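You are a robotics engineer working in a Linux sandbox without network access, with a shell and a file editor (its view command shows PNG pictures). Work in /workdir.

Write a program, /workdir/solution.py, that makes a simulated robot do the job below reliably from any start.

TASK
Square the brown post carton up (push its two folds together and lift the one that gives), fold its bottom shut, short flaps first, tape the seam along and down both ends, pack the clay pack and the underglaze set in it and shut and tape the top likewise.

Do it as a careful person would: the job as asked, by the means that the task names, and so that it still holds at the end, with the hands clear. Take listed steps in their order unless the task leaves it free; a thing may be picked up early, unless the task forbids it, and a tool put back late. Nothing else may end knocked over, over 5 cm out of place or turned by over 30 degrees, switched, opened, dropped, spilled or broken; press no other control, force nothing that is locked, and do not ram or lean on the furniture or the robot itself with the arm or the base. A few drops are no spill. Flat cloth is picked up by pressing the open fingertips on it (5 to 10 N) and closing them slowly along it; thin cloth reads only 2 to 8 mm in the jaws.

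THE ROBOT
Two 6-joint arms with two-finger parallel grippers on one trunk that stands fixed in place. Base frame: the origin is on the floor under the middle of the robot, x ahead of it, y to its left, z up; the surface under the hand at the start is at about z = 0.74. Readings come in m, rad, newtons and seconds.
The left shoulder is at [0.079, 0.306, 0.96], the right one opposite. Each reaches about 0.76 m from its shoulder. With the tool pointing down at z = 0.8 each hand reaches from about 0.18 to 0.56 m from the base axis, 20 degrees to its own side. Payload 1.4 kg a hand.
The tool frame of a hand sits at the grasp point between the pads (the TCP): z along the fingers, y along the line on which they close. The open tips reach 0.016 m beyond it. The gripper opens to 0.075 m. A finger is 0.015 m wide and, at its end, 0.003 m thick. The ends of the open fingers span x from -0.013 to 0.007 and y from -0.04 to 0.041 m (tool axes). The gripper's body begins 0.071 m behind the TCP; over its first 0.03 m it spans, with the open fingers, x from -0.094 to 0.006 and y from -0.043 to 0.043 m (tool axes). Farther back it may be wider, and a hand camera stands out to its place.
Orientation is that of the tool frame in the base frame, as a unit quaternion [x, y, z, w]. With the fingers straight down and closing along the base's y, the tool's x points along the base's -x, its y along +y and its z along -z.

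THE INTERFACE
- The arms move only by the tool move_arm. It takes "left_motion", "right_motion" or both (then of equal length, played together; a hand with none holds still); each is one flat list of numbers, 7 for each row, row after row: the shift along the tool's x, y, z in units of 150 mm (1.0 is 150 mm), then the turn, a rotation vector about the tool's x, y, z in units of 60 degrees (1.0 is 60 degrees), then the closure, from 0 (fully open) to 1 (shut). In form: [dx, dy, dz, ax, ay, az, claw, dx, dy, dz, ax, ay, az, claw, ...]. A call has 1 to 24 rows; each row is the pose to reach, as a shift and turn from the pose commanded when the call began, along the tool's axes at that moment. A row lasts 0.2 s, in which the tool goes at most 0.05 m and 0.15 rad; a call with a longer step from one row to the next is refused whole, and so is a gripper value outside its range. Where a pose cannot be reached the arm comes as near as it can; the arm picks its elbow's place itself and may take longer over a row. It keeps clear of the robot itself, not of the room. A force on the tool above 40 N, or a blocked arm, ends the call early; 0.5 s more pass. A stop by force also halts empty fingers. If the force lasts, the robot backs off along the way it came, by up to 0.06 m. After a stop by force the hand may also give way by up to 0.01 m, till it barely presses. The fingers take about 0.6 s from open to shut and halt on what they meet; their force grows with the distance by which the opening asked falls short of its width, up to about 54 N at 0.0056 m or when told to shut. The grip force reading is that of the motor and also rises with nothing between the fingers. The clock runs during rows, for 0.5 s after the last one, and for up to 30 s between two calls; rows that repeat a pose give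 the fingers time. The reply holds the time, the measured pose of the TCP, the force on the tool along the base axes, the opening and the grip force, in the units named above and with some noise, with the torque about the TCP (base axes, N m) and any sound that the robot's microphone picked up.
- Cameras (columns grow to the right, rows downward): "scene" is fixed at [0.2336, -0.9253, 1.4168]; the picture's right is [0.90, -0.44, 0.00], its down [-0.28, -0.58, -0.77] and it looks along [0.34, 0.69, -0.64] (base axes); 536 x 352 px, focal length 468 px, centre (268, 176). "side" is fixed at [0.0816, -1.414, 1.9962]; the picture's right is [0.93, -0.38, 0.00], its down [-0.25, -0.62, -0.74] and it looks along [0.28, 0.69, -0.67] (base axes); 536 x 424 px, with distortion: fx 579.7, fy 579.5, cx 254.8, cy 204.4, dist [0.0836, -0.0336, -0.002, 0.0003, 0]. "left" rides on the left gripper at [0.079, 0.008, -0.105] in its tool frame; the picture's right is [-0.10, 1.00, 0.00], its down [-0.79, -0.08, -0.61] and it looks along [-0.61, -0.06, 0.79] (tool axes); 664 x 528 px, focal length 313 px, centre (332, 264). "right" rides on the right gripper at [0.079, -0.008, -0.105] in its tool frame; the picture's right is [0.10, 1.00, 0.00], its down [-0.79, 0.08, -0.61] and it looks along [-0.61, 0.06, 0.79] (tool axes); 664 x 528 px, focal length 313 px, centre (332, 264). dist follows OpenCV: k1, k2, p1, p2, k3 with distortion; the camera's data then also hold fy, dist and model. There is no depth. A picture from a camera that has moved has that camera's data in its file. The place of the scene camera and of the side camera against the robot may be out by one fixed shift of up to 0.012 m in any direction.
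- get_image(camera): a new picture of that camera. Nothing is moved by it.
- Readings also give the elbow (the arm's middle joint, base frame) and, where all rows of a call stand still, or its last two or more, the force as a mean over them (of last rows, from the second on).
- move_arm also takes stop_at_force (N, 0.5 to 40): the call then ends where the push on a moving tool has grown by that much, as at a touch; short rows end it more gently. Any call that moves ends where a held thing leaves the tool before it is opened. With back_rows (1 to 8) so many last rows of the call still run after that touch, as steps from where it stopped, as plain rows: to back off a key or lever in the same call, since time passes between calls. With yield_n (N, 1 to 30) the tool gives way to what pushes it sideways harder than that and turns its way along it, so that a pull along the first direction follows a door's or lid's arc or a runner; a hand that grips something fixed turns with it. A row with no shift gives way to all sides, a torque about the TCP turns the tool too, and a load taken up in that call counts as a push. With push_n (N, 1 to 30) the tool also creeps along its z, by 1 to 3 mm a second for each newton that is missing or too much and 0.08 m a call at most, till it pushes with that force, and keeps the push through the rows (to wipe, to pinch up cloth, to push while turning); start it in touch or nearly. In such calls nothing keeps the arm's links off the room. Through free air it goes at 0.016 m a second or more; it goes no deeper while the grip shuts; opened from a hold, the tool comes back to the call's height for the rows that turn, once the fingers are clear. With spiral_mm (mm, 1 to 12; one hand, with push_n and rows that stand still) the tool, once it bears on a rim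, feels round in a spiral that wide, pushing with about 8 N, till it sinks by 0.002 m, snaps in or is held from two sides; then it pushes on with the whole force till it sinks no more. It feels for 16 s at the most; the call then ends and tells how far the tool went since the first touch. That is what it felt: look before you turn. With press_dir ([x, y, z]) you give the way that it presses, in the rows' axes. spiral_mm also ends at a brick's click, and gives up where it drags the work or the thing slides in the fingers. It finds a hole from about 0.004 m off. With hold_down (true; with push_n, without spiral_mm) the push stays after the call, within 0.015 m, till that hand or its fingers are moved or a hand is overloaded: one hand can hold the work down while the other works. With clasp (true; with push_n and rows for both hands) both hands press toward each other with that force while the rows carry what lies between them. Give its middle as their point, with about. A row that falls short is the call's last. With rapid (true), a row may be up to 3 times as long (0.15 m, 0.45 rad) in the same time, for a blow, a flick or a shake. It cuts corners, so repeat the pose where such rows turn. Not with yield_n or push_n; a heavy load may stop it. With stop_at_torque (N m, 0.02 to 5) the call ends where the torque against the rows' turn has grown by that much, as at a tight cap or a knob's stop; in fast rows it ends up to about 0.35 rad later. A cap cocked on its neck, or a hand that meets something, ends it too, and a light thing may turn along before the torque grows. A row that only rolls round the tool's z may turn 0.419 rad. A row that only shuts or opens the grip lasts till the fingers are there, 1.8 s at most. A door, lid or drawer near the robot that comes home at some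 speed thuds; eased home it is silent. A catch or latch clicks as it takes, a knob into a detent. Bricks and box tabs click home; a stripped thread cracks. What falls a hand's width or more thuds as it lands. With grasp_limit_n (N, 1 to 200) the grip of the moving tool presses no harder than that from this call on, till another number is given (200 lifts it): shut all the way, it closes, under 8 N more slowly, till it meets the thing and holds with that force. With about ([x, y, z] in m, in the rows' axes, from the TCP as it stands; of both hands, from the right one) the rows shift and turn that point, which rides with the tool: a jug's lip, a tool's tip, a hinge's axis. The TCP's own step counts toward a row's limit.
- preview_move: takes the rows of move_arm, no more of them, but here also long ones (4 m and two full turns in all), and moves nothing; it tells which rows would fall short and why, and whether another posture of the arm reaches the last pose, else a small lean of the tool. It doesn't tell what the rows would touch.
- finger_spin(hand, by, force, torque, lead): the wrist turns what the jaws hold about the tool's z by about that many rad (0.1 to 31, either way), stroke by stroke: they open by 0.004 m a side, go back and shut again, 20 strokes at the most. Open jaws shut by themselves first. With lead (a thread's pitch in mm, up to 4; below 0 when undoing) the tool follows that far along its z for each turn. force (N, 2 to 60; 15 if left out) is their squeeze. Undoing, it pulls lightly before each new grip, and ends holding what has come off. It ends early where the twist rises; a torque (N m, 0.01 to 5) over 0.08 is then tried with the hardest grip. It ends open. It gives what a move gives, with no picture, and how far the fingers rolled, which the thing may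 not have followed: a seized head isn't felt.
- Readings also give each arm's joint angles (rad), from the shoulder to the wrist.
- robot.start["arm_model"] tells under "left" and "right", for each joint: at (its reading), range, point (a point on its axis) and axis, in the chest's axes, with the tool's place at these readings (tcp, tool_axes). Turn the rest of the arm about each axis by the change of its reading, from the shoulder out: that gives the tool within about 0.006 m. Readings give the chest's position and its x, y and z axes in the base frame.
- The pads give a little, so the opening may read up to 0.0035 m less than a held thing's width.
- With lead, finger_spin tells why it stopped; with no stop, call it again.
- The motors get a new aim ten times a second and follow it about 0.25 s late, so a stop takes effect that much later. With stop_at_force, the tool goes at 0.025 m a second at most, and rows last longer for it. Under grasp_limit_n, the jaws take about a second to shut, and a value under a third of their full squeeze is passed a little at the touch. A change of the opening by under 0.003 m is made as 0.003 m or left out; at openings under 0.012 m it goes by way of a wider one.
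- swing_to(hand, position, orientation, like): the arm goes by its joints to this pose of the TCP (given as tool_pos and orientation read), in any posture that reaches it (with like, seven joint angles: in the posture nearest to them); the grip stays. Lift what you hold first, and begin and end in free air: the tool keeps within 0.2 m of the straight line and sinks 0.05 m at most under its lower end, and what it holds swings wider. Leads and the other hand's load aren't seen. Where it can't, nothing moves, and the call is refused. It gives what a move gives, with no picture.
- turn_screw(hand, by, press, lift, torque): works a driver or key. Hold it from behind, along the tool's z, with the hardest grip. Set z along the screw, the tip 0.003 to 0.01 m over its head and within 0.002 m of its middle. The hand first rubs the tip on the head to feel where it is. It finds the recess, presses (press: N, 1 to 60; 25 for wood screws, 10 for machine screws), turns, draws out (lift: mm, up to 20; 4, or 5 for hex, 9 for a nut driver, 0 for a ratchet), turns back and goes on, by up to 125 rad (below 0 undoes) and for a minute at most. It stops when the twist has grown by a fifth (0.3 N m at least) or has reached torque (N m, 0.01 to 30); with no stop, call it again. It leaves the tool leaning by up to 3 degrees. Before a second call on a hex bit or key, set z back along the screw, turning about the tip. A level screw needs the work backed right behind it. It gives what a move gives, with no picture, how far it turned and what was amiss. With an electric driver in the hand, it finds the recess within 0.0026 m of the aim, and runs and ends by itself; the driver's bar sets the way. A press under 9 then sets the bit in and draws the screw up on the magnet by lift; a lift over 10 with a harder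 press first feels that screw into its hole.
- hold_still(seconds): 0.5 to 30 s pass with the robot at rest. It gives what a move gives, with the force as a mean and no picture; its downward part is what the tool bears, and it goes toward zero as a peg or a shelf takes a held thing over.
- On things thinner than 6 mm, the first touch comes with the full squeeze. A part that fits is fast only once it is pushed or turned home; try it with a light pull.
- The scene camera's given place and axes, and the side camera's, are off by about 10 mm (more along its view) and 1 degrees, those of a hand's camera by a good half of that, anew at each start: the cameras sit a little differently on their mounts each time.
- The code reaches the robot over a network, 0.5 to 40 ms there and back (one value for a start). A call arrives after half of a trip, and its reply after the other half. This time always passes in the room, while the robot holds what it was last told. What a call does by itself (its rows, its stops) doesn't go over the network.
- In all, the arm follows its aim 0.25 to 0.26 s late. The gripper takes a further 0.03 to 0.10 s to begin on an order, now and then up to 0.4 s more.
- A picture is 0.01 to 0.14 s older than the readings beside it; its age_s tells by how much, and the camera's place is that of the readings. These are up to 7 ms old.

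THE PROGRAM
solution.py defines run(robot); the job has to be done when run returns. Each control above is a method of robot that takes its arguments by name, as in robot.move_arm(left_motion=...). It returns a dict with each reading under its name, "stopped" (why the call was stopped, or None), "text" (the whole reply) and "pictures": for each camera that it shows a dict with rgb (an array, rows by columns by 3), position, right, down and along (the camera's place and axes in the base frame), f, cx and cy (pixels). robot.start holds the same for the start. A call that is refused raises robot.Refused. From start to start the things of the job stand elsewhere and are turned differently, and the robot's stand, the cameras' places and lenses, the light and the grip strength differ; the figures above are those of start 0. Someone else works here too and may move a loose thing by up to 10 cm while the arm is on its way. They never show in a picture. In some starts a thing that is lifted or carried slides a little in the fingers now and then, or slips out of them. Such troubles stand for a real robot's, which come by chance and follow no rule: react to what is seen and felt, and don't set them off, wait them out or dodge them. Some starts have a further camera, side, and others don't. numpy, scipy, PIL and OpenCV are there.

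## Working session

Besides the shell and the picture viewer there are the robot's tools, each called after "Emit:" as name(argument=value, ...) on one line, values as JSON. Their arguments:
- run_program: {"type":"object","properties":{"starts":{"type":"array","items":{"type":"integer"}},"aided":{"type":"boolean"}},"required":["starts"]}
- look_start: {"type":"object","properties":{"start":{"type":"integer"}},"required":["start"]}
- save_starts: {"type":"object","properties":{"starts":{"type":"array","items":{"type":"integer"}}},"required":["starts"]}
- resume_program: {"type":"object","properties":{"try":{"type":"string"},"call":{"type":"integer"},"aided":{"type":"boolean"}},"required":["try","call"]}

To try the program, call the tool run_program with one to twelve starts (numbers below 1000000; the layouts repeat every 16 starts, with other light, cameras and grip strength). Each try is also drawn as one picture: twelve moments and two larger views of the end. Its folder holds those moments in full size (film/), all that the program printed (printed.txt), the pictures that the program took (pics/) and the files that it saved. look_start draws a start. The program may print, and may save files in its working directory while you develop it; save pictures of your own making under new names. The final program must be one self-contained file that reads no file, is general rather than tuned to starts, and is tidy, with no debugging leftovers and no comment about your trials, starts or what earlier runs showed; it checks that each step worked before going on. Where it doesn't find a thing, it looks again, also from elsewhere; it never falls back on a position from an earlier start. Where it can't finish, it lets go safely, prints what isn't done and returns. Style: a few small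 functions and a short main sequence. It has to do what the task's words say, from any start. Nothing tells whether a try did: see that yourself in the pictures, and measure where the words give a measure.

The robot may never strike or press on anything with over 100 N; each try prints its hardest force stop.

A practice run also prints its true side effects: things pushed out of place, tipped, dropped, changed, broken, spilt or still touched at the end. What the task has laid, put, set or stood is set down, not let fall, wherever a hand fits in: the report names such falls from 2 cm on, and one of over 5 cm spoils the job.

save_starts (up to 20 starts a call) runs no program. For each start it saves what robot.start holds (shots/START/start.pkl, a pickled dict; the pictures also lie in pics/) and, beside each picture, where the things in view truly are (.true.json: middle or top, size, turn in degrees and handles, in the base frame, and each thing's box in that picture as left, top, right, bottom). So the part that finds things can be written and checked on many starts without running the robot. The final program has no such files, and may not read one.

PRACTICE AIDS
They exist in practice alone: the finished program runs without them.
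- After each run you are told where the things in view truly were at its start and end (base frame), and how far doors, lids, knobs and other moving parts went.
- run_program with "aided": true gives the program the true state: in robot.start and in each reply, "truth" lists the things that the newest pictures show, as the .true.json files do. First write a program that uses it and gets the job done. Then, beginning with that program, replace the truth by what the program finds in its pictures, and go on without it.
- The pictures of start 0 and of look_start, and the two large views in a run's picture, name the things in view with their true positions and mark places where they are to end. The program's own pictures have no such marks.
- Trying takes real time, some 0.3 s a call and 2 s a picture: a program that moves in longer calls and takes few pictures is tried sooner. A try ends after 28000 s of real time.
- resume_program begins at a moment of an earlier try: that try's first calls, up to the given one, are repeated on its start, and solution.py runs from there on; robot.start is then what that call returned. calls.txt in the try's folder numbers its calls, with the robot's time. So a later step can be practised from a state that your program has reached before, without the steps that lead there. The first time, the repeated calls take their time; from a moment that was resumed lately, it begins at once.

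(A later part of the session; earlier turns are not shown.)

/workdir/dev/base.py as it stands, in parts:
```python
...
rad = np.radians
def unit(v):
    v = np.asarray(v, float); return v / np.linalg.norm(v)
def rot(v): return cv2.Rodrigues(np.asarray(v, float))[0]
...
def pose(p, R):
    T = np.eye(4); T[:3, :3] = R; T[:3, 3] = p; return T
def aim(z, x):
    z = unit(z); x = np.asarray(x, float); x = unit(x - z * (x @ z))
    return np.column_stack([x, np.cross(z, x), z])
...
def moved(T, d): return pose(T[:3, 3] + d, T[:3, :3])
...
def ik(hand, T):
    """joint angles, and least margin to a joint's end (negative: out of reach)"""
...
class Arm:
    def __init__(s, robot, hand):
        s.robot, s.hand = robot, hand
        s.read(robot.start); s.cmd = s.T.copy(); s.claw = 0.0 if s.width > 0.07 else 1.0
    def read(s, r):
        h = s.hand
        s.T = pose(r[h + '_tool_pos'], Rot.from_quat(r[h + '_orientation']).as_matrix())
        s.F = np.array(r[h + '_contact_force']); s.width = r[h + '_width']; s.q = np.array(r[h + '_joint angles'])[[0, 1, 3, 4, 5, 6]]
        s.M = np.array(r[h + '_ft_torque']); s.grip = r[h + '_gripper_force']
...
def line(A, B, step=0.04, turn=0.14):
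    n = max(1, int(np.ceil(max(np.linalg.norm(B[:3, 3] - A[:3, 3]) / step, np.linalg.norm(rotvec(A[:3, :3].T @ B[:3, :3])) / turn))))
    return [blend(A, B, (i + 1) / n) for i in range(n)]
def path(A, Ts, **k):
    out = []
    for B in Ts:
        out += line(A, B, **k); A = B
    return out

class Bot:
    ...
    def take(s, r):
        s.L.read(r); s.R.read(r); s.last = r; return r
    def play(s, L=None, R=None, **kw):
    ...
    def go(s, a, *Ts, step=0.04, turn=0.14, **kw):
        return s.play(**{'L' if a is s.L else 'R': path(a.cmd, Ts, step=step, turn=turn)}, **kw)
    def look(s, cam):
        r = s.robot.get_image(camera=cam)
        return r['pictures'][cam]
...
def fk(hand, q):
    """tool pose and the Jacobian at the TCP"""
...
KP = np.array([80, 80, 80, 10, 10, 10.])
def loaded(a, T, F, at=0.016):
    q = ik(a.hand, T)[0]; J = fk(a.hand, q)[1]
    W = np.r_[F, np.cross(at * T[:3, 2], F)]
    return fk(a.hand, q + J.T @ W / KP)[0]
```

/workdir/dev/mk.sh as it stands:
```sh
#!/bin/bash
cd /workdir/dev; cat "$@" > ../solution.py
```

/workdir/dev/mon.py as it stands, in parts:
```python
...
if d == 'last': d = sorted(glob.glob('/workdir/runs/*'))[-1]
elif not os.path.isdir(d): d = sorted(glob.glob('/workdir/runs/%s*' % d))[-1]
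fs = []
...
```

View /workdir/v/a.png

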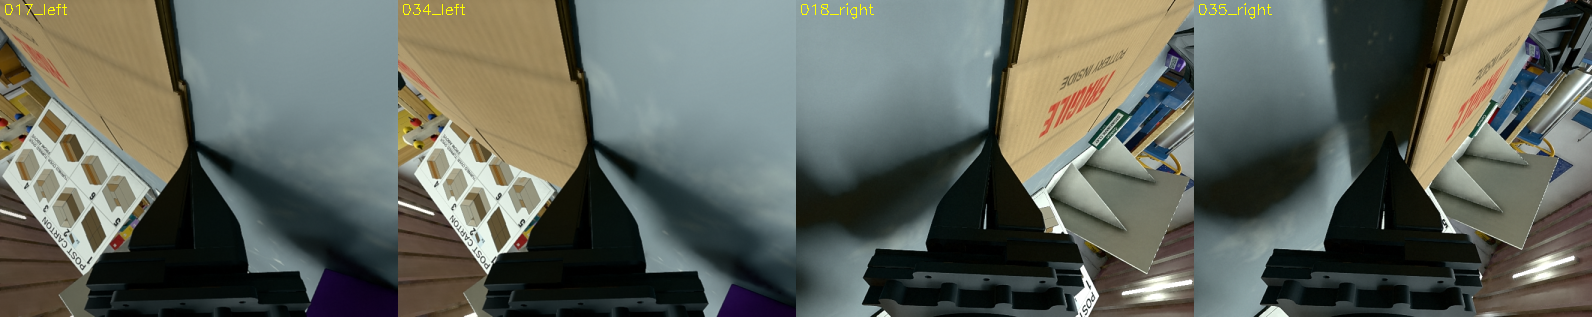

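```bash
cd /workdir/dev; cat > dbg.py <<'E'

import pickle, base64
class Proxy:
    def __init__(s, robot, n): s._r, s.n, s.start, s.Refused = robot, n, robot.start, robot.Refused
    def __getattr__(s, k):
        f = getattr(s._r, k)
        def g(*a, **kw):
            s.n += 1
            return f(*a, **kw)
        return g
def begin(robot):
    if RESUME is None: 
        b = Bot(Proxy(robot, 0)); b.S = {}; return b
    d = pickle.loads(base64.b64decode(RESUME))
    p = Proxy(robot, d['n']); p.start = d['last']; b = Bot(p); b.S = d['S']
    for a in (b.L, b.R): a.cmd, a.claw = d[a.hand]
    return b
def ck(b, name):
    last = {k: v for k, v in b.last.items() if k != 'pictures'}
    pickle.dump(dict(n=b.robot.n, last=last, S=b.S, left=(b.L.cmd, b.L.claw), right=(b.R.cmd, b.R.claw)), open(f'ck_{name}.pkl', 'wb'))
    print('CK', name, b.robot.n)
def truth(b, cams=('side',)):
    out = {}
    for c in cams:
        r = b.robot.get_image(camera=c)
        for t in r['truth']: out[t['name'].replace('brown post carton ', '')] = t
    return out
def tr(r): return {t['name'].replace('brown post carton ', ''): t for t in r.get('truth', [])}
def show(t, tag=''):
    s = str(tag) + ' '
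    for n, v in sorted(t.items(), key=lambda k: k[0].split()[::-1]):
        if 'now' in v and ('flap' in n or n == 'left wall'): s += ''.join(w[0] for w in n.split())[:2] + '=%.0f ' % v['now']
    for n in ('brown post carton', 'red tape gun'):
        if n in t: v = t[n]; s += f"| {n[-3:]} {v['centre']} y{v['yaw']:.0f} t{v['tilt']} "
    print(s)
def st(b, tag=''):
    print(tag, 'L', b.L.T[:3, 3].round(3), b.L.F, 'R', b.R.T[:3, 3].round(3), b.R.F, *[l for l in b.last['text'].split('\n') if 'sound' in l or 'heard' in l])
def tip(p, z, x, back=0.016):
    R = aim(z, x); return pose(np.asarray(p) - back * R[:, 2], R)
def chk(a, *Ts):
    for T in Ts:
        q, m = ik(a.hand, T)
        if m < 0.05: print('LOW MARGIN', a.hand, T[:3, 3], q.round(2), round(m, 2))
LOG = []
_play = Bot.play
def _logplay(s, L=None, R=None, **k):
    for a, p in ((s.L, L), (s.R, R)):
        if p:
            m = [ik(a.hand, T)[1] for T in p]
            if min(m) < 0.02: chk(a, p[int(np.argmin(m))])
    r = _play(s, L=L, R=R, **k)
    LOG.append({a.hand: dict(cmd=a.cmd.copy(), T=a.T.copy(), q=a.q.copy(), F=a.F.copy(), M=a.M.copy(), w=a.width, claw=a.claw, n=s.robot.n) for a in (s.L, s.R)})
    pickle.dump(LOG, open('log.pkl', 'wb'))
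    return r
Bot.play = _logplay
E
cat > mk.py <<'E'
#!/usr/bin/env python3
"""mk.py exp.py [run ck]"""
import sys, glob, base64, pickle, os
os.chdir('/workdir/dev')
res = 'None'
if len(sys.argv) > 2:
    d = sorted(glob.glob('/workdir/runs/%s*' % ('' if sys.argv[2] == 'last' else sys.argv[2])))[-1]
    raw = open(f'{d}/ck_{sys.argv[3]}.pkl', 'rb').read()
    res = repr(base64.b64encode(raw).decode()); print('resume', os.path.basename(d), pickle.loads(raw)['n'])
src = open('base.py').read() + f'\nRESUME = {res}\n' + open('dbg.py').read() + open(sys.argv[1]).read()
compile(src, 'solution.py', 'exec')
open('../solution.py', 'w').write(src)
E
chmod +x mk.py
cat >> base.py <<'E'
def settle(b, a, T, n=2):
    """go to T and take out the rest error"""
    b.go(a, T)
    for _ in range(n):
        e = T[:3, 3] - a.T[:3, 3]
        if np.linalg.norm(e) < 0.001: break
        b.go(a, moved(a.cmd, e))
def touch(b, a, d, most=0.05, step=0.004, lag=0.007):
    """feed along d until the tool lags behind; returns the travel of the tool"""
    p0, c0 = a.T[:3, 3].copy(), a.cmd.copy()
    for s in np.arange(step, most, step):
        b.go(a, moved(c0, s * d))
        went = (a.T[:3, 3] - p0) @ d
        if s - went > lag: return went
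    return None
E
cat > e3.py <<'E'
def run(robot):
    b = begin(robot); R, L = b.R, b.L
    t = tr(robot.start)['brown post carton']
    c = np.array(t['centre'][:2] + [0.74]); yaw = rad(t['yaw']); u = np.array([np.cos(yaw), np.sin(yaw), 0]); v = np.cross(Z, u)
    L.claw = R.claw = 1.0
    zl = unit(0.42 * v + 0.2 * u - 0.9 * Z); zr = unit(0.3 * v - 0.55 * u - 0.75 * Z)
    pl = c + 0.02 * u - 0.145 * v; pr = c + 0.275 * u
    Tl = lambda p: tip(p, zl, -u); Tr = lambda p: tip(p, zr, -v)
    b.play(L=path(L.cmd, [Tl(pl + 0.15 * Z), Tl(pl + 0.03 * Z)]), R=path(R.cmd, [Tr(pr + 0.15 * Z), Tr(pr + 0.03 * Z)])); st(b, 'above')
    print(robot.preview_move(left_motion=[0, 0, 0, 0, 0, 0, 1])['text']); b.robot.n += 1
    touch(b, L, -Z); st(b, 'touch'); zl0 = L.T[2, 3]
    touch(b, R, -Z); st(b, 'touch'); zr0 = R.T[2, 3]
    T = Tl(pl); T[2, 3] = zl0 + 0.005; settle(b, L, T, 3); st(b, 'up')
    b.look('left')
    b.go(L, moved(L.cmd, 0.028 * v), step=0.005); st(b, 'in'); b.look('left'); show(truth(b, ['scene']))
    b.go(L, loaded(L, moved(L.cmd, -0.004 * Z), -6 * Z), step=0.005); st(b, 'pin'); b.look('left')
    T = Tr(pr); T[2, 3] = zr0 + 0.001; settle(b, R, T, 2)
    b.go(R, moved(R.cmd, -0.03 * u), step=0.005); st(b, 'in'); b.look('right')
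    b.go(R, moved(R.cmd, -0.005 * u + 0.04 * Z), step=0.005); st(b, 'lift'); b.look('right'); b.look('left'); show(truth(b, ['scene']))
    b.S.update(c=c, u=u, v=v, zl0=zl0, zr0=zr0)
    ck(b, 'a')
E
./mk.py e3.py
```

```text
(no output)
```

Emit:
run_program(starts=[4], aided=true)

```text
start 4: the program ran to its end; ended at 34 s after 43 calls; force stops 0; side effects: post carton left bottom is still touched; post carton right is still touched; picture: runs/006_start4/film.png
truly, at the start (base frame, m): brown post carton middle [0.503, -0.067, 0.742], turned -91.0 degrees; clay pack middle [0.441, 0.291, 0.757], turned -136.0 degrees; brown post carton inside top [0.459, -0.066, 0.818], turned -91.0 degrees; underglaze set middle [0.432, 0.163, 0.758], turned 16.0 degrees; red tape gun middle [0.511, -0.511, 0.769], turned 27.0 degrees; brown post carton left bottom flap middle [0.419, -0.03, 0.748], turned to 0.0 degrees (shut 90.0, open 0.0); brown post carton front bottom flap middle [0.415, -0.065, 0.742], turned to 0.0 degrees (shut 90.0, open 0.0); brown post carton left wall middle [0.504, -0.032, 0.748], turned to 2.0 degrees (shut 90.0, open 0.0); brown post carton right bottom flap middle [0.414, -0.25, 0.744], turned to -0.0 degrees (shut 90.0, open 0.0); brown post carton back bottom flap middle [0.411, -0.215, 0.751], turned to 0.0 degrees (shut 90.0, open 0.0); brown post carton right wall middle [0.499, -0.252, 0.744], turned to 2.0 degrees (shut 90.0, open 0.0); brown post carton left top flap middle [0.589, -0.034, 0.748], turned to 0.0 degrees (shut 90.0, open 0.0); brown post carton back wall middle [0.5, -0.217, 0.751], turned to 178.0 degrees (shut 90.0, open 0.0); brown post carton front top flap middle [0.592, -0.069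, 0.742], turned to 0.0 degrees (shut 90.0, open 0.0); cloths class drawer middle [0.434, -0.892, 1.005], slid to 0.0 (shut 0.0, open 0.176); kidneys class drawer middle [0.434, -0.892, 0.897], slid to 0.0 (shut 0.0, open 0.176)
truly, at the end (base frame, m): brown post carton middle [0.502, -0.065, 0.766], turned -91.0 degrees; clay pack middle [0.441, 0.291, 0.757], turned -136.0 degrees; brown post carton inside top [0.443, -0.065, 0.833], turned -91.0 degrees; underglaze set middle [0.432, 0.163, 0.758], turned 16.0 degrees; brown post carton front bottom flap middle [0.415, -0.064, 0.749], turned to -0.0 degrees (shut 90.0, open 0.0); brown post carton left bottom flap middle [0.418, -0.029, 0.756], turned to 0.5 degrees (shut 90.0, open 0.0); brown post carton right wall middle [0.499, -0.25, 0.769], turned to 2.0 degrees (shut 90.0, open 0.0); brown post carton back wall middle [0.498, -0.215, 0.775], turned to 178.0 degrees (shut 90.0, open 0.0); brown post carton right bottom flap middle [0.416, -0.249, 0.752], turned to -0.0 degrees (shut 90.0, open 0.0); brown post carton back bottom flap middle [0.411, -0.214, 0.758], turned to 0.0 degrees (shut 90.0, open 0.0); brown post carton left wall middle [0.501, -0.03, 0.772], turned to 2.0 degrees (shut 90.0, open 0.0); brown post carton back top flap middle [0.586, -0.216, 0.792], turned to 0.0 degrees (shut 90.0, open 0.0); red tape gun middle [0.511, -0.511, 0.769], turned 27.0 degrees; brown post carton front top flap middle [0.589, -0.066, 0.783], turned to -0.0 degrees (shut 90.0, open 0.0); brown post carton left top flap middle [0.584, -0.031, 0.789], turned to 0.0 degrees (shut 90.0, open 0.0); carton leaflet middle [0.826, -0.261, 0.873], turned -86.0 degrees
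truly, parts that move: brown post carton left bottom flap turns from 90 (shut) to 0 (open) degrees: 0 at the start, 0 to 0.5 on the way, 0.5 at the end; brown post carton front bottom flap turns from 90 (shut) to 0 (open) degrees: 0 at the start, 0 to 0 on the way, -0 at the end; brown post carton left wall turns from 90 (shut) to 0 (open) degrees: 2 at the start, 2 to 2 on the way, 2 at the end; brown post carton right bottom flap turns from 90 (shut) to 0 (open) degrees: -0 at the start, -0 to -0 on the way, -0 at the end; brown post carton back bottom flap turns from 90 (shut) to 0 (open) degrees: 0 at the start, 0 to 0 on the way, 0 at the end; brown post carton right wall turns from 90 (shut) to 0 (open) degrees: 2 at the start, 2 to 2 on the way, 2 at the end; brown post carton left top flap turns from 90 (shut) to 0 (open) degrees: 0 at the start, 0 to 0 on the way, 0 at the end; brown post carton back wall turns from 90 (shut) to 0 (open) degrees: 178 at the start, 178 to 178 on the way, 178 at the end
above L [ 0.351 -0.084  0.792] [ 0.5 -0.7  1.9] R [ 0.496 -0.353  0.786] [ 0.6 -1.   0.9]
every row is in reach
touch L [ 0.353 -0.084  0.755] [-3.   1.7  6.7] R [ 0.496 -0.353  0.786] [0.1 0.2 0.6]
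touch L [ 0.353 -0.084  0.755] [-2.7  1.5  6.2] R [ 0.496 -0.353  0.752] [-1.8 -0.7  4.6]
up L [ 0.35  -0.079  0.759] [-0.8  0.7 -0.4] R [ 0.496 -0.353  0.752] [-2.7 -0.4  4.4]
in L [ 0.379 -0.083  0.767] [-1.   1.9  0.4] R [ 0.496 -0.353  0.752] [-1.9 -0.4  4.7]
 bb=0 fb=0 lb=0 rb=-0 bt=0 ft=0 lt=0 lw=2 | ton [0.503, -0.067, 0.742] y-91 t0 | gun [0.511, -0.511, 0.769] y27 t0 
pin L [ 0.378 -0.083  0.765] [-0.6 -0.3  6.9] R [ 0.496 -0.353  0.752] [-2.3  0.9  4.6]
in L [ 0.378 -0.083  0.765] [-0.8 -0.5  7.1] R [ 0.497 -0.334  0.753] [ 0.2 -5.4  2.4]
lift L [ 0.377 -0.083  0.765] [-3.1  0.8 10. ] R [ 0.497 -0.332  0.778] [ 1.8 -2.9 -3. ]
 bb=0 fb=-0 lb=0 rb=-0 bt=0 ft=-0 lt=0 lw=2 | ton [0.502, -0.065, 0.766] y-91 t11 | gun [0.511, -0.511, 0.769] y27 t0 
CK a 43
```

```bash
cd /workdir/dev; cat > e4.py <<'E'
def run(robot):
    b = begin(robot); R, L = b.R, b.L
    rng = np.random.default_rng(1)
    for k in range(8):
        G = {}
        for a, sg in ((L, 1), (R, -1)):
            while True:
                p = np.array([rng.uniform(0.3, 0.5), -0.1 + sg * rng.uniform(0.1, 0.2), rng.uniform(0.88, 1.0)])
                z = unit([rng.uniform(-0.1, 0.7), -sg * rng.uniform(0, 0.5), -1])
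                x = rot(Z * rng.uniform(-0.2, 0.9) * -sg) @ -X
                T = pose(p, aim(z, x))
                if ik(a.hand, T)[1] > 0.25: break
            G[a] = T
        b.play(L=path(L.cmd, [G[L]]), R=path(R.cmd, [G[R]]))
        b.look('left'); b.look('right')
        for i in range(10):
            s = rng.choice([0.002, 0.005, 0.012])
            P = {a: pose(G[a][:3, 3] + rng.normal(0, s, 3), rot(rng.normal(0, s * 2, 3)) @ G[a][:3, :3]) for a in (L, R)}
            b.play(L=path(L.cmd, [P[L]], step=0.01), R=path(R.cmd, [P[R]], step=0.01))
E
./mk.py e4.py
```

```text
(no output)
```

Emit:
run_program(starts=[4,3], aided=true)

```text
start 4: the program ran to its end; ended at 94 s after 104 calls; force stops 0; side effects: none; picture: runs/007_start4/film.png
truly, at the start (base frame, m): brown post carton middle [0.503, -0.067, 0.742], turned -91.0 degrees; clay pack middle [0.441, 0.291, 0.757], turned -136.0 degrees; brown post carton inside top [0.459, -0.066, 0.818], turned -91.0 degrees; underglaze set middle [0.432, 0.163, 0.758], turned 16.0 degrees; red tape gun middle [0.511, -0.511, 0.769], turned 27.0 degrees; brown post carton left bottom flap middle [0.419, -0.03, 0.748], turned to 0.0 degrees (shut 90.0, open 0.0); brown post carton front bottom flap middle [0.415, -0.065, 0.742], turned to 0.0 degrees (shut 90.0, open 0.0); brown post carton left wall middle [0.504, -0.032, 0.748], turned to 2.0 degrees (shut 90.0, open 0.0); brown post carton right bottom flap middle [0.414, -0.25, 0.744], turned to -0.0 degrees (shut 90.0, open 0.0); brown post carton back bottom flap middle [0.411, -0.215, 0.751], turned to 0.0 degrees (shut 90.0, open 0.0); brown post carton right wall middle [0.499, -0.252, 0.744], turned to 2.0 degrees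 (shut 90.0, open 0.0); brown post carton left top flap middle [0.589, -0.034, 0.748], turned to 0.0 degrees (shut 90.0, open 0.0); brown post carton back wall middle [0.5, -0.217, 0.751], turned to 178.0 degrees (shut 90.0, open 0.0); brown post carton front top flap middle [0.592, -0.069, 0.742], turned to 0.0 degrees (shut 90.0, open 0.0); cloths class drawer middle [0.434, -0.892, 1.005], slid to 0.0 (shut 0.0, open 0.176); kidneys class drawer middle [0.434, -0.892, 0.897], slid to 0.0 (shut 0.0, open 0.176)
truly, at the end (base frame, m): brown post carton middle [0.503, -0.067, 0.742], turned -91.0 degrees; clay pack middle [0.441, 0.291, 0.757], turned -136.0 degrees; brown post carton inside top [0.459, -0.066, 0.818], turned -91.0 degrees; underglaze set middle [0.432, 0.163, 0.758], turned 16.0 degrees; brown post carton left bottom flap middle [0.419, -0.03, 0.748], turned to 0.0 degrees (shut 90.0, open 0.0); brown post carton back bottom flap middle [0.411, -0.215, 0.751], turned to 0.0 degrees (shut 90.0, open 0.0); brown post carton right bottom flap middle [0.414, -0.25, 0.744], turned to -0.0 degrees (shut 90.0, open 0.0); brown post carton front bottom flap middle [0.415, -0.065, 0.742], turned to 0.0 degrees (shut 90.0, open 0.0); brown post carton left wall middle [0.504, -0.032, 0.748], turned to 2.0 degrees (shut 90.0, open 0.0); brown post carton back wall middle [0.5, -0.217, 0.751], turned to 178.0 degrees (shut 90.0, open 0.0); brown post carton right wall middle [0.499, -0.252, 0.744], turned to 2.0 degrees (shut 90.0, open 0.0); brown post carton left top flap middle [0.589, -0.034, 0.748], turned to 0.0 degrees (shut 90.0, open 0.0); brown post carton front top flap middle [0.592, -0.069, 0.742], turned to 0.0 degrees (shut 90.0, open 0.0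); brown post carton back top flap middle [0.589, -0.219, 0.751], turned to 0.0 degrees (shut 90.0, open 0.0); red tape gun middle [0.511, -0.511, 0.769], turned 27.0 degrees; mould leaflet middle [0.811, 0.185, 0.873], turned 90.0 degrees
truly, parts that move: brown post carton left bottom flap turns from 90 (shut) to 0 (open) degrees: 0 at the start, 0 to 0 on the way, 0 at the end; brown post carton front bottom flap turns from 90 (shut) to 0 (open) degrees: 0 at the start, 0 to 0 on the way, 0 at the end; brown post carton left wall turns from 90 (shut) to 0 (open) degrees: 2 at the start, 2 to 2 on the way, 2 at the end; brown post carton right bottom flap turns from 90 (shut) to 0 (open) degrees: -0 at the start, -0 to -0 on the way, -0 at the end; brown post carton back bottom flap turns from 90 (shut) to 0 (open) degrees: 0 at the start, 0 to 0 on the way, 0 at the end; brown post carton right wall turns from 90 (shut) to 0 (open) degrees: 2 at the start, 2 to 2 on the way, 2 at the end; brown post carton left top flap turns from 90 (shut) to 0 (open) degrees: 0 at the start, 0 to 0 on the way, 0 at the end; brown post carton back wall turns from 90 (shut) to 0 (open) degrees: 178 at the start, 178 to 178 on the way, 178 at the end

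start 3: the program ran to its end; ended at 96 s after 104 calls; force stops 0; side effects: none; picture: runs/007_start3/film.png
truly, at the start (base frame, m): brown post carton middle [0.525, -0.16, 0.742], turned -90.0 degrees; clay pack middle [0.399, 0.032, 0.757], turned 96.0 degrees; brown post carton inside top [0.48, -0.16, 0.818], turned -90.0 degrees; underglaze set middle [0.585, 0.172, 0.758], turned 21.0 degrees; brown post carton back bottom flap middle [0.436, -0.31, 0.751], turned to 0.0 degrees (shut 90.0, open 0.0); brown post carton front bottom flap middle [0.436, -0.16, 0.742], turned to 0.0 degrees (shut 90.0, open 0.0); brown post carton left bottom flap middle [0.44, -0.125, 0.748], turned to 0.0 degrees (shut 90.0, open 0.0); brown post carton back wall middle [0.525, -0.31, 0.751], turned to 178.0 degrees (shut 90.0, open 0.0); brown post carton left wall middle [0.525, -0.125, 0.748], turned to 2.0 degrees (shut 90.0, open 0.0); brown post carton back top flap middle [0.614, -0.31, 0.751], turned to 0.0 degrees (shut 90.0, open 0.0); brown post carton front top flap middle [0.614, -0.16, 0.742], turned to 0.0 degrees (shut 90.0, open 0.0); brown post carton left top flap middle [0.61, -0.125, 0.748], turned to 0.0 degrees (shut 90.0, open 0.0); red tape gun middle [0.554, -0.581, 0.769], turned 10.0 degrees
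truly, at the end (base frame, m): brown post carton middle [0.525, -0.16, 0.742], turned -90.0 degrees; clay pack middle [0.399, 0.032, 0.757], turned 96.0 degrees; brown post carton inside top [0.48, -0.16, 0.818], turned -90.0 degrees; underglaze set middle [0.585, 0.172, 0.758], turned 21.0 degrees; brown post carton back bottom flap middle [0.436, -0.31, 0.751], turned to 0.0 degrees (shut 90.0, open 0.0); brown post carton front bottom flap middle [0.436, -0.16, 0.742], turned to 0.0 degrees (shut 90.0, open 0.0); brown post carton left bottom flap middle [0.44, -0.125, 0.748], turned to 0.0 degrees (shut 90.0, open 0.0); brown post carton back wall middle [0.525, -0.31, 0.751], turned to 178.0 degrees (shut 90.0, open 0.0); brown post carton left wall middle [0.525, -0.125, 0.748], turned to 2.0 degrees (shut 90.0, open 0.0); brown post carton back top flap middle [0.614, -0.31, 0.751], turned to 0.0 degrees (shut 90.0, open 0.0); brown post carton front top flap middle [0.614, -0.16, 0.742], turned to 0.0 degrees (shut 90.0, open 0.0); brown post carton left top flap middle [0.61, -0.125, 0.748], turned to 0.0 degrees (shut 90.0, open 0.0); red tape gun middle [0.554, -0.581, 0.769], turned 10.0 degrees
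truly, parts that move: brown post carton back bottom flap turns from 90 (shut) to 0 (open) degrees: 0 at the start, 0 to 0 on the way, 0 at the end; brown post carton front bottom flap turns from 90 (shut) to 0 (open) degrees: 0 at the start, 0 to 0 on the way, 0 at the end; brown post carton left bottom flap turns from 90 (shut) to 0 (open) degrees: 0 at the start, 0 to 0 on the way, 0 at the end; brown post carton back wall turns from 90 (shut) to 0 (open) degrees: 178 at the start, 178 to 178 on the way, 178 at the end; brown post carton left wall turns from 90 (shut) to 0 (open) degrees: 2 at the start, 2 to 2 on the way, 2 at the end; brown post carton back top flap turns from 90 (shut) to 0 (open) degrees: 0 at the start, 0 to 0 on the way, 0 at the end; brown post carton front top flap turns from 90 (shut) to 0 (open) degrees: 0 at the start, 0 to 0 on the way, 0 at the end; brown post carton left top flap turns from 90 (shut) to 0 (open) degrees: 0 at the start, 0 to 0 on the way, 0 at the end
```

```bash
cd /workdir/dev; python3 -c "import matplotlib" ; cat > ident.py <<'E'
from base import *
import pickle,sys,glob
img=np.full((4*220,6*260,3),255,np.uint8)
r=0
for f in sorted(glob.glob('../runs/007*/log.pkl')):
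  L=pickle.load(open(f,'rb'))
  for h in ['left','right']:
    qc=np.array([ik(h,e[h]['cmd'])[0] for e in L]); q=np.array([ik(h,e[h]['T'])[0] for e in L]); q=np.array([e[h]['q'] for e in L])
    e=(q-qc)[1:]; dq=np.diff(q,axis=0); want=qc[1:]-q[:-1]
    print(f[-22:-8],h)
    for j in range(6):
        p=dq[:,j]>0.004; n=dq[:,j]<-0.004
        print('  j',j,'mean+ %.4f sd %.4f | mean- %.4f sd %.4f'%(e[p,j].mean(),e[p,j].std(),e[n,j].mean(),e[n,j].std()))
        x0,y0=j*260+130,r*220+110
        cv2.line(img,(x0-120,y0),(x0+120,y0),(200,200,200));cv2.line(img,(x0,y0-100),(x0,y0+100),(200,200,200))
        for w,ee in zip(want[:,j],e[:,j]): cv2.circle(img,(int(x0+np.clip(w,-.12,.12)*1000),int(y0-ee*3500)),2,(0,0,200),-1)
    r+=1
cv2.imwrite('../v/a.png',img)
E
python3 ident.py
```

```text
uns/007_start3 left
  j 0 mean+ -0.0022 sd 0.0027 | mean- 0.0044 sd 0.0034
  j 1 mean+ -0.0131 sd 0.0056 | mean- 0.0115 sd 0.0038
  j 2 mean+ -0.0041 sd 0.0052 | mean- 0.0102 sd 0.0082
  j 3 mean+ -0.0050 sd 0.0066 | mean- 0.0059 sd 0.0042
  j 4 mean+ -0.0060 sd 0.0020 | mean- 0.0047 sd 0.0036
  j 5 mean+ -0.0042 sd 0.0035 | mean- 0.0038 sd 0.0027
uns/007_start3 right
  j 0 mean+ -0.0032 sd 0.0036 | mean- 0.0034 sd 0.0038
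  j 1 mean+ -0.0089 sd 0.0058 | mean- 0.0093 sd 0.0055
  j 2 mean+ -0.0061 sd 0.0055 | mean- 0.0087 sd 0.0060
  j 3 mean+ -0.0033 sd 0.0055 | mean- 0.0045 sd 0.0054
  j 4 mean+ -0.0052 sd 0.0032 | mean- 0.0054 sd 0.0041
  j 5 mean+ -0.0051 sd 0.0034 | mean- 0.0037 sd 0.0042
uns/007_start4 left
  j 0 mean+ -0.0025 sd 0.0024 | mean- 0.0046 sd 0.0017
  j 1 mean+ -0.0091 sd 0.0035 | mean- 0.0112 sd 0.0036
  j 2 mean+ -0.0060 sd 0.0052 | mean- 0.0105 sd 0.0061
  j 3 mean+ -0.0071 sd 0.0051 | mean- 0.0044 sd 0.0047
  j 4 mean+ -0.0043 sd 0.0027 | mean- 0.0053 sd 0.0026
  j 5 mean+ -0.0041 sd 0.0025 | mean- 0.0027 sd 0.0025
uns/007_start4 right
  j 0 mean+ -0.0034 sd 0.0029 | mean- 0.0036 sd 0.0026
  j 1 mean+ -0.0063 sd 0.0033 | mean- 0.0128 sd 0.0034
  j 2 mean+ -0.0082 sd 0.0041 | mean- 0.0057 sd 0.0049
  j 3 mean+ -0.0019 sd 0.0042 | mean- 0.0046 sd 0.0041
  j 4 mean+ -0.0046 sd 0.0036 | mean- 0.0066 sd 0.0020
  j 5 mean+ -0.0055 sd 0.0040 | mean- 0.0049 sd 0.0028Traceback (most recent call last):
  File "<string>", line 1, in <module>
    import matplotlib
ModuleNotFoundError: No module named 'matplotlib'
```

View /workdir/v/a.png

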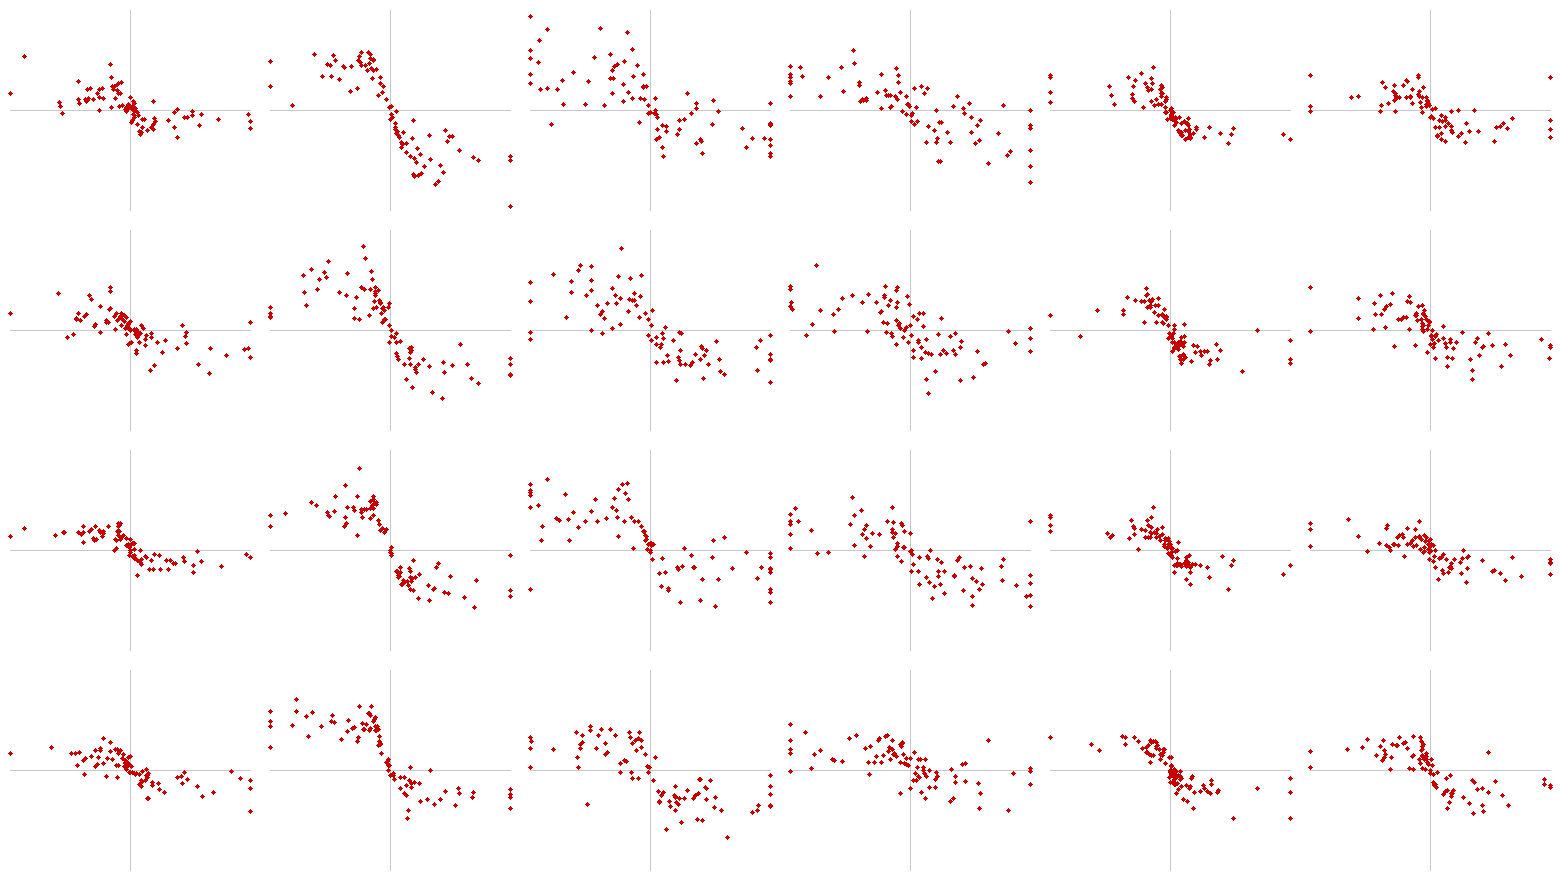

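```bash
cd /workdir/dev; python3 - <<'E'
s=open('base.py').read()
s=s[:s.index('def settle')]
s+='''
FR = np.array([0.0035, 0.0105, 0.0075, 0.0045, 0.0055, 0.0045])
def plan(a, Ts, F=None, step=0.04, turn=0.12, at=0.016):
    """rows that bring the tool along Ts in spite of friction, pushing with F at the end"""
    des = path(a.T, Ts, step=step, turn=turn)
    q0 = ik(a.hand, a.T)[0]; off0 = ik(a.hand, a.cmd)[0] - q0
    out, prev, drag = [], q0, np.zeros(6)
    for i, T in enumerate(des):
        q = ik(a.hand, T)[0]; J = fk(a.hand, q)[1]
        drag = np.clip(drag + 4 * (q - prev), -FR, FR); prev = q
        off = drag.copy()
        if F is not None: off += J.T @ np.r_[F, np.cross(at * T[:3, 2], F)] / KP
        if a.load is not None:
            m, c = a.load; off += J.T @ np.r_[m * 9.81 * Z, np.cross(T[:3, :3] @ c, m * 9.81 * Z)] / KP
        out.append(fk(a.hand, q + off)[0])
    return path(a.cmd, out, step=0.049, turn=0.148)
def glide(b, a, *Ts, **k):
    return b.play(**{'L' if a is b.L else 'R': plan(a, Ts, **k)})
def settle(b, a, T, n=3, tol=0.001, **k):
    glide(b, a, T, **k)
    for _ in range(n):
        if np.linalg.norm(T[:3, 3] - a.T[:3, 3]) < tol: break
        q, qd, qc = (ik(a.hand, P)[0] for P in (a.T, T, a.cmd))
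        e = qd - q; base = ik(a.hand, plan(a, [T])[-1])[0]
        on = np.where(e * (qc - q) > 0, np.where(np.abs(qc + e - qd) > np.abs(base - qd), qc + 0.8 * e, base), base)
        b.go(a, fk(a.hand, on)[0])
def touch(b, a, d, most=0.05, step=0.004, lag=0.005):
    """feed along d until the tool lags behind; returns the travel of the tool"""
    T0 = a.T.copy()
    for s in np.arange(step, most, step):
        glide(b, a, moved(T0, s * d))
        went = (a.T[:3, 3] - T0[:3, 3]) @ d
        if s - went > lag: return went
    return None
'''
s=s.replace("s.robot, s.hand = robot, hand","s.robot, s.hand, s.load = robot, hand, None")
open('base.py','w').write(s)
E
cat > e3.py <<'E'
def run(robot):
    b = begin(robot); R, L = b.R, b.L
    t = tr(robot.start)['brown post carton']
    c = np.array(t['centre'][:2] + [0.74]); yaw = rad(t['yaw']); u = np.array([np.cos(yaw), np.sin(yaw), 0]); v = np.cross(Z, u)
    L.claw = R.claw = 1.0
    zl = unit(0.42 * v + 0.2 * u - 0.9 * Z); zr = unit(0.3 * v - 0.55 * u - 0.75 * Z)
    pl = c + 0.02 * u - 0.138 * v; pr = c + 0.275 * u
    Tl = lambda p: tip(p, zl, -u); Tr = lambda p: tip(p, zr, -v)
    b.play(L=plan(L, [Tl(pl + 0.15 * Z), Tl(pl + 0.025 * Z)]), R=plan(R, [Tr(pr + 0.15 * Z), Tr(pr + 0.025 * Z)])); st(b, 'above')
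    touch(b, L, -Z); st(b, 'touch'); zl0 = L.T[2, 3]
    touch(b, R, -Z); st(b, 'touch'); zr0 = R.T[2, 3]
    T = Tl(pl); T[2, 3] = zl0 + 0.0055
    for s in np.arange(0, 0.021, 0.005):
        G = moved(T, s * v); settle(b, L, G, 3); print(b.robot.n, (L.T[:3, 3] - G[:3, 3]) * 1000)
    b.look('left'); show(truth(b, ['scene']))
    glide(b, L, moved(G, -0.003 * Z), F=-6 * Z); st(b, 'pin'); b.look('left'); print('height', L.T[2, 3] - zl0)
    T = Tr(pr); T[2, 3] = zr0 + 0.001; settle(b, R, T, 2)
    glide(b, R, moved(T, -0.03 * u), step=0.005); st(b, 'in'); b.look('right')
    glide(b, R, moved(T, -0.035 * u + 0.04 * Z), step=0.005); st(b, 'lift'); b.look('right'); b.look('left'); show(truth(b, ['scene']))
    b.S.update(c=c, u=u, v=v, zl0=zl0, zr0=zr0)
    ck(b, 'a')
E
./mk.py e3.py
```

```text
(no output)
```

Emit:
run_program(starts=[4], aided=true)

```text
start 4: the program ran to its end; ended at 34 s after 43 calls; force stops 0; side effects: post carton front bottom is still touched; post carton right is still touched; picture: runs/008_start4/film.png
truly, at the start (base frame, m): brown post carton middle [0.503, -0.067, 0.742], turned -91.0 degrees; clay pack middle [0.441, 0.291, 0.757], turned -136.0 degrees; brown post carton inside top [0.459, -0.066, 0.818], turned -91.0 degrees; underglaze set middle [0.432, 0.163, 0.758], turned 16.0 degrees; red tape gun middle [0.511, -0.511, 0.769], turned 27.0 degrees; brown post carton left bottom flap middle [0.419, -0.03, 0.748], turned to 0.0 degrees (shut 90.0, open 0.0); brown post carton front bottom flap middle [0.415, -0.065, 0.742], turned to 0.0 degrees (shut 90.0, open 0.0); brown post carton left wall middle [0.504, -0.032, 0.748], turned to 2.0 degrees (shut 90.0, open 0.0); brown post carton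 right bottom flap middle [0.414, -0.25, 0.744], turned to -0.0 degrees (shut 90.0, open 0.0); brown post carton back bottom flap middle [0.411, -0.215, 0.751], turned to 0.0 degrees (shut 90.0, open 0.0); brown post carton right wall middle [0.499, -0.252, 0.744], turned to 2.0 degrees (shut 90.0, open 0.0); brown post carton left top flap middle [0.589, -0.034, 0.748], turned to 0.0 degrees (shut 90.0, open 0.0); brown post carton back wall middle [0.5, -0.217, 0.751], turned to 178.0 degrees (shut 90.0, open 0.0); brown post carton front top flap middle [0.592, -0.069, 0.742], turned to 0.0 degrees (shut 90.0, open 0.0); cloths class drawer middle [0.434, -0.892, 1.005], slid to 0.0 (shut 0.0, open 0.176); kidneys class drawer middle [0.434, -0.892, 0.897], slid to 0.0 (shut 0.0, open 0.176)
truly, at the end (base frame, m): brown post carton middle [0.505, -0.064, 0.749], turned -91.0 degrees; clay pack middle [0.441, 0.291, 0.757], turned -136.0 degrees; brown post carton inside top [0.456, -0.064, 0.823], turned -91.0 degrees; underglaze set middle [0.432, 0.163, 0.758], turned 16.0 degrees; brown post carton front bottom flap middle [0.417, -0.064, 0.744], turned to -0.1 degrees (shut 90.0, open 0.0); brown post carton left bottom flap middle [0.42, -0.027, 0.762], turned to 0.1 degrees (shut 90.0, open 0.0); brown post carton right wall middle [0.503, -0.249, 0.764], turned to 11.1 degrees (shut 90.0, open 0.0); brown post carton right bottom flap middle [0.418, -0.248, 0.759], turned to -0.0 degrees (shut 90.0, open 0.0); brown post carton back wall middle [0.502, -0.212, 0.782], turned to 168.9 degrees (shut 90.0, open 0.0); brown post carton right top flap middle [0.587, -0.249, 0.769], turned to -0.0 degrees (shut 90.0, open 0.0); brown post carton back bottom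 flap middle [0.413, -0.211, 0.777], turned to 0.0 degrees (shut 90.0, open 0.0); brown post carton left wall middle [0.505, -0.028, 0.767], turned to 11.1 degrees (shut 90.0, open 0.0); brown post carton back top flap middle [0.591, -0.213, 0.787], turned to 0.0 degrees (shut 90.0, open 0.0); red tape gun middle [0.511, -0.511, 0.769], turned 27.0 degrees; brown post carton front top flap middle [0.594, -0.065, 0.754], turned to 0.0 degrees (shut 90.0, open 0.0); brown post carton left top flap middle [0.59, -0.029, 0.772], turned to 0.0 degrees (shut 90.0, open 0.0)
truly, parts that move: brown post carton left bottom flap turns from 90 (shut) to 0 (open) degrees: 0 at the start, 0 to 0.1 on the way, 0.1 at the end; brown post carton front bottom flap turns from 90 (shut) to 0 (open) degrees: 0 at the start, -0.1 to 0 on the way, -0.1 at the end; brown post carton left wall turns from 90 (shut) to 0 (open) degrees: 2 at the start, 2 to 11.1 on the way, 11.1 at the end; brown post carton right bottom flap turns from 90 (shut) to 0 (open) degrees: -0 at the start, -0 to -0 on the way, -0 at the end; brown post carton back bottom flap turns from 90 (shut) to 0 (open) degrees: 0 at the start, 0 to 0 on the way, 0 at the end; brown post carton right wall turns from 90 (shut) to 0 (open) degrees: 2 at the start, 2 to 11.1 on the way, 11.1 at the end; brown post carton left top flap turns from 90 (shut) to 0 (open) degrees: 0 at the start, 0 to 0 on the way, 0 at the end; brown post carton back wall turns from 90 (shut) to 0 (open) degrees: 178 at the start, 168.9 to 178 on the way, 168.9 at the end
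above L [ 0.358 -0.081  0.78 ] [ 0.1 -0.2  1.9] R [ 0.494 -0.35   0.777] [ 0.6 -0.9  1. ]
touch L [ 0.358 -0.082  0.754] [-2.6  3.1  4. ] R [ 0.494 -0.35   0.776] [-0.1 -0.5  0.2]
touch L [ 0.358 -0.082  0.755] [-0.7  1.9  4.4] R [ 0.494 -0.349  0.752] [-2.8 -0.9  3. ]
19 [-0.1951 -0.3853  0.4   ]
23 [-1.2943  0.1019 -0.8   ]
27 [-0.5936  0.4892  0.1   ]
30 [-0.6928 -0.1236 -0.6   ]
32 [-0.392   0.0637 -0.7   ]
 bb=0 fb=0 lb=0 rb=-0 bt=0 ft=0 lt=0 lw=2 | ton [0.505, -0.068, 0.742] y-91 t0 | gun [0.511, -0.511, 0.769] y27 t0 
pin L [ 0.376 -0.082  0.757] [ 0.2 -1.4  8.1] R [ 0.494 -0.349  0.752] [-1.  -0.8  3.4]
height 0.0023000000000000798
in L [ 0.376 -0.081  0.757] [-0.9 -1.3  6.5] R [ 0.494 -0.335  0.753] [ 0.9 -4.9  1.2]
lift L [ 0.377 -0.08   0.756] [-0.3 -0.1  6.6] R [ 0.496 -0.329  0.785] [ 0.4 -2.7 -2.2]
 bb=0 fb=-0 lb=0 rb=-0 bt=0 ft=0 lt=0 rt=-0 lw=11 | ton [0.505, -0.064, 0.749] y-91 t3 | gun [0.511, -0.511, 0.769] y27 t0 
CK a 43
```

```bash
cd /workdir/dev; cat > e5.py <<'E'
def run(robot):
    b = begin(robot); R, L = b.R, b.L
    c, u, v, zl0, zr0 = (b.S[k] for k in ('c', 'u', 'v', 'zl0', 'zr0'))
    c = np.array([0.505, -0.065, 0.74])
    zl = unit(0.3 * v + 0.65 * u - 0.7 * Z); zr = unit(0.3 * v - 0.55 * u - 0.75 * Z)
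    Tl = lambda p: tip(p, zl, -v); Tr = lambda p: tip(p, zr, -v)
    pl = c - 0.125 * u
    glide(b, L, moved(L.T, -0.03 * v + 0.01 * Z), moved(L.T, -0.03 * v + 0.08 * Z), Tl(pl + 0.08 * Z), Tl(pl + 0.02 * Z)); show(truth(b, ['scene']))
    touch(b, L, -Z); glide(b, L, moved(L.T, 0.013 * u), F=-2 * Z); st(b)
    for ths in ((20, 30, 40), (50, 60), (70, 80, 90)):
        P = []
        for th in ths:
            t = rad(th)
            P.append(Tr(c + 0.11 * u + 0.15 * (np.cos(t) * u + np.sin(t) * Z) + 0.003 * Z + (-0.008 * u - 0.012 * Z) * np.cos(t) - 0.02 * Z * np.sin(t)))
        glide(b, R, *P, step=0.01); st(b, th); show(truth(b, ['scene']))
    ck(b, 'b')
    T = R.T.copy()
    glide(b, R, moved(T, 0.05 * u), step=0.01); show(truth(b, ['scene']), 'released')
    b.take(b.robot.hold_still(seconds=10)); show(truth(b, ['scene']), '10 s')
    glide(b, R, moved(T, -0.04 * u - 0.005 * Z), step=0.01); st(b); show(truth(b, ['scene']), 'over')
    glide(b, R, moved(T, 0.05 * u), step=0.01); show(truth(b, ['scene']), 'released')
    b.take(b.robot.hold_still(seconds=10)); show(truth(b, ['scene', 'side']), '10 s')
    ck(b, 'c')
E
./mk.py e5.py 008 a
```

```text
resume 008_start4 43
```

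Emit:
resume_program(try="008_start4", call=43, aided=true)

```text
start 4: the program ran to its end; ended at 78 s after 26 calls; force stops 0; side effects: post carton is still touched; picture: runs/009_start4/film.png
truly, at the start (base frame, m): brown post carton middle [0.503, -0.067, 0.742], turned -91.0 degrees; clay pack middle [0.441, 0.291, 0.757], turned -136.0 degrees; brown post carton inside top [0.459, -0.066, 0.818], turned -91.0 degrees; underglaze set middle [0.432, 0.163, 0.758], turned 16.0 degrees; red tape gun middle [0.511, -0.511, 0.769], turned 27.0 degrees; brown post carton left bottom flap middle [0.419, -0.03, 0.748], turned to 0.0 degrees (shut 90.0, open 0.0); brown post carton front bottom flap middle [0.415, -0.065, 0.742], turned to 0.0 degrees (shut 90.0, open 0.0); brown post carton left wall middle [0.504, -0.032, 0.748], turned to 2.0 degrees (shut 90.0, open 0.0); brown post carton right bottom flap middle [0.414, -0.25, 0.744], turned to -0.0 degrees (shut 90.0, open 0.0); brown post carton back bottom flap middle [0.411, -0.215, 0.751], turned to 0.0 degrees (shut 90.0, open 0.0); brown post carton right wall middle [0.499, -0.252, 0.744], turned to 2.0 degrees (shut 90.0, open 0.0); brown post carton left top flap middle [0.589, -0.034, 0.748], turned to 0.0 degrees (shut 90.0, open 0.0); brown post carton back wall middle [0.5, -0.217, 0.751], turned to 178.0 degrees (shut 90.0, open 0.0); brown post carton front top flap middle [0.592, -0.069, 0.742], turned to 0.0 degrees (shut 90.0, open 0.0); cloths class drawer middle [0.434, -0.892, 1.005], slid to 0.0 (shut 0.0, open 0.176); kidneys class drawer middle [0.434, -0.892, 0.897], slid to 0.0 (shut 0.0, open 0.176)
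truly, at the end (base frame, m): brown post carton middle [0.495, -0.056, 0.742], turned -90.0 degrees; clay pack middle [0.441, 0.291, 0.757], turned -136.0 degrees; brown post carton inside top [0.451, -0.057, 0.818], turned -90.0 degrees; underglaze set middle [0.432, 0.163, 0.758], turned 16.0 degrees; brown post carton left wall middle [0.495, -0.021, 0.748], turned to 2.0 degrees (shut 90.0, open 0.0); brown post carton left top flap middle [0.58, -0.021, 0.748], turned to 0.0 degrees (shut 90.0, open 0.0); brown post carton left bottom flap middle [0.41, -0.022, 0.748], turned to 0.2 degrees (shut 90.0, open 0.0); brown post carton back wall middle [0.496, -0.206, 0.751], turned to 178.0 degrees (shut 90.0, open 0.0); brown post carton front top flap middle [0.584, -0.056, 0.742], turned to 0.0 degrees (shut 90.0, open 0.0); brown post carton front bottom flap middle [0.407, -0.057, 0.742], turned to 0.0 degrees (shut 90.0, open 0.0); brown post carton back bottom flap middle [0.407, -0.207, 0.751], turned to 0.1 degrees (shut 90.0, open 0.0); brown post carton back top flap middle [0.585, -0.206, 0.751], turned to 0.1 degrees (shut 90.0, open 0.0); red tape gun middle [0.511, -0.511, 0.769], turned 27.0 degrees; carton leaflet middle [0.826, -0.261, 0.873], turned -86.0 degrees; mould leaflet middle [0.811, 0.185, 0.873], turned 90.0 degrees
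truly, parts that move: brown post carton left bottom flap turns from 90 (shut) to 0 (open) degrees: 0 at the start, 0 to 0.2 on the way, 0.2 at the end; brown post carton front bottom flap turns from 90 (shut) to 0 (open) degrees: 0 at the start, -0.1 to 0 on the way, 0 at the end; brown post carton left wall turns from 90 (shut) to 0 (open) degrees: 2 at the start, 2 to 11.1 on the way, 2 at the end; brown post carton right bottom flap turns from 90 (shut) to 0 (open) degrees: -0 at the start, -0 to -0 on the way, -0 at the end; brown post carton back bottom flap turns from 90 (shut) to 0 (open) degrees: 0 at the start, 0 to 0.1 on the way, 0.1 at the end; brown post carton right wall turns from 90 (shut) to 0 (open) degrees: 2 at the start, 2 to 11.1 on the way, 2 at the end; brown post carton left top flap turns from 90 (shut) to 0 (open) degrees: 0 at the start, 0 to 0 on the way, 0 at the end; brown post carton back wall turns from 90 (shut) to 0 (open) degrees: 178 at the start, 168.9 to 178 on the way, 178 at the end
 bb=0 fb=0 lb=0 rb=-0 bt=0 ft=0 lt=0 lw=2 | ton [0.495, -0.054, 0.742] y-90 t0 | gun [0.511, -0.511, 0.769] y27 t0 
 L [0.502 0.067 0.752] [-5.   5.1  5.6] R [ 0.494 -0.317  0.789] [ 0.9  0.  -0.7]
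40 L [0.502 0.067 0.752] [-4.1  3.7  4.7] R [ 0.494 -0.292  0.826] [ 3.1 -2.3 -1.1]
 bb=0 fb=0 lb=0 rb=-0 bt=0 ft=0 lt=0 lw=2 | ton [0.495, -0.055, 0.742] y-90 t0 | gun [0.511, -0.511, 0.769] y27 t0 
60 L [0.502 0.067 0.752] [-2.9  5.4  5.4] R [ 0.496 -0.255  0.859] [ 2.  -1.  -0.8]
 bb=0 fb=0 lb=0 rb=-0 bt=0 ft=0 lt=0 lw=2 | ton [0.495, -0.055, 0.742] y-90 t0 | gun [0.511, -0.511, 0.769] y27 t0 
90 L [0.502 0.067 0.752] [-3.   4.5  4.9] R [ 0.497 -0.184  0.881] [ 2.1 -1.1  0.5]
 bb=0 fb=0 lb=0 rb=-0 bt=0 ft=0 lt=0 lw=2 | ton [0.495, -0.055, 0.742] y-90 t0 | gun [0.511, -0.511, 0.769] y27 t0 
CK b 58
released bb=0 fb=0 lb=0 rb=-0 bt=0 ft=0 lt=0 lw=2 | ton [0.495, -0.055, 0.742] y-90 t0 | gun [0.511, -0.511, 0.769] y27 t0 
10 s bb=0 fb=0 lb=0 rb=-0 bt=0 ft=0 lt=0 lw=2 | ton [0.495, -0.056, 0.742] y-90 t0 | gun [0.511, -0.511, 0.769] y27 t0 
 L [0.503 0.066 0.752] [-3.3  4.   4.8] R [ 0.496 -0.144  0.874] [-0.4 -0.6  0.9]
over bb=0 fb=0 lb=0 rb=-0 bt=0 ft=0 lt=0 lw=2 | ton [0.495, -0.056, 0.742] y-90 t0 
released bb=0 fb=0 lb=0 rb=-0 bt=0 ft=0 lt=0 lw=2 | ton [0.495, -0.056, 0.742] y-90 t0 | gun [0.511, -0.511, 0.769] y27 t0 
10 s bb=0 fb=0 lb=0 rb=-0 bt=0 ft=0 lt=0 lw=2 | ton [0.495, -0.056, 0.742] y-90 t0 | gun [0.511, -0.511, 0.769] y27 t0 
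CK c 69
```

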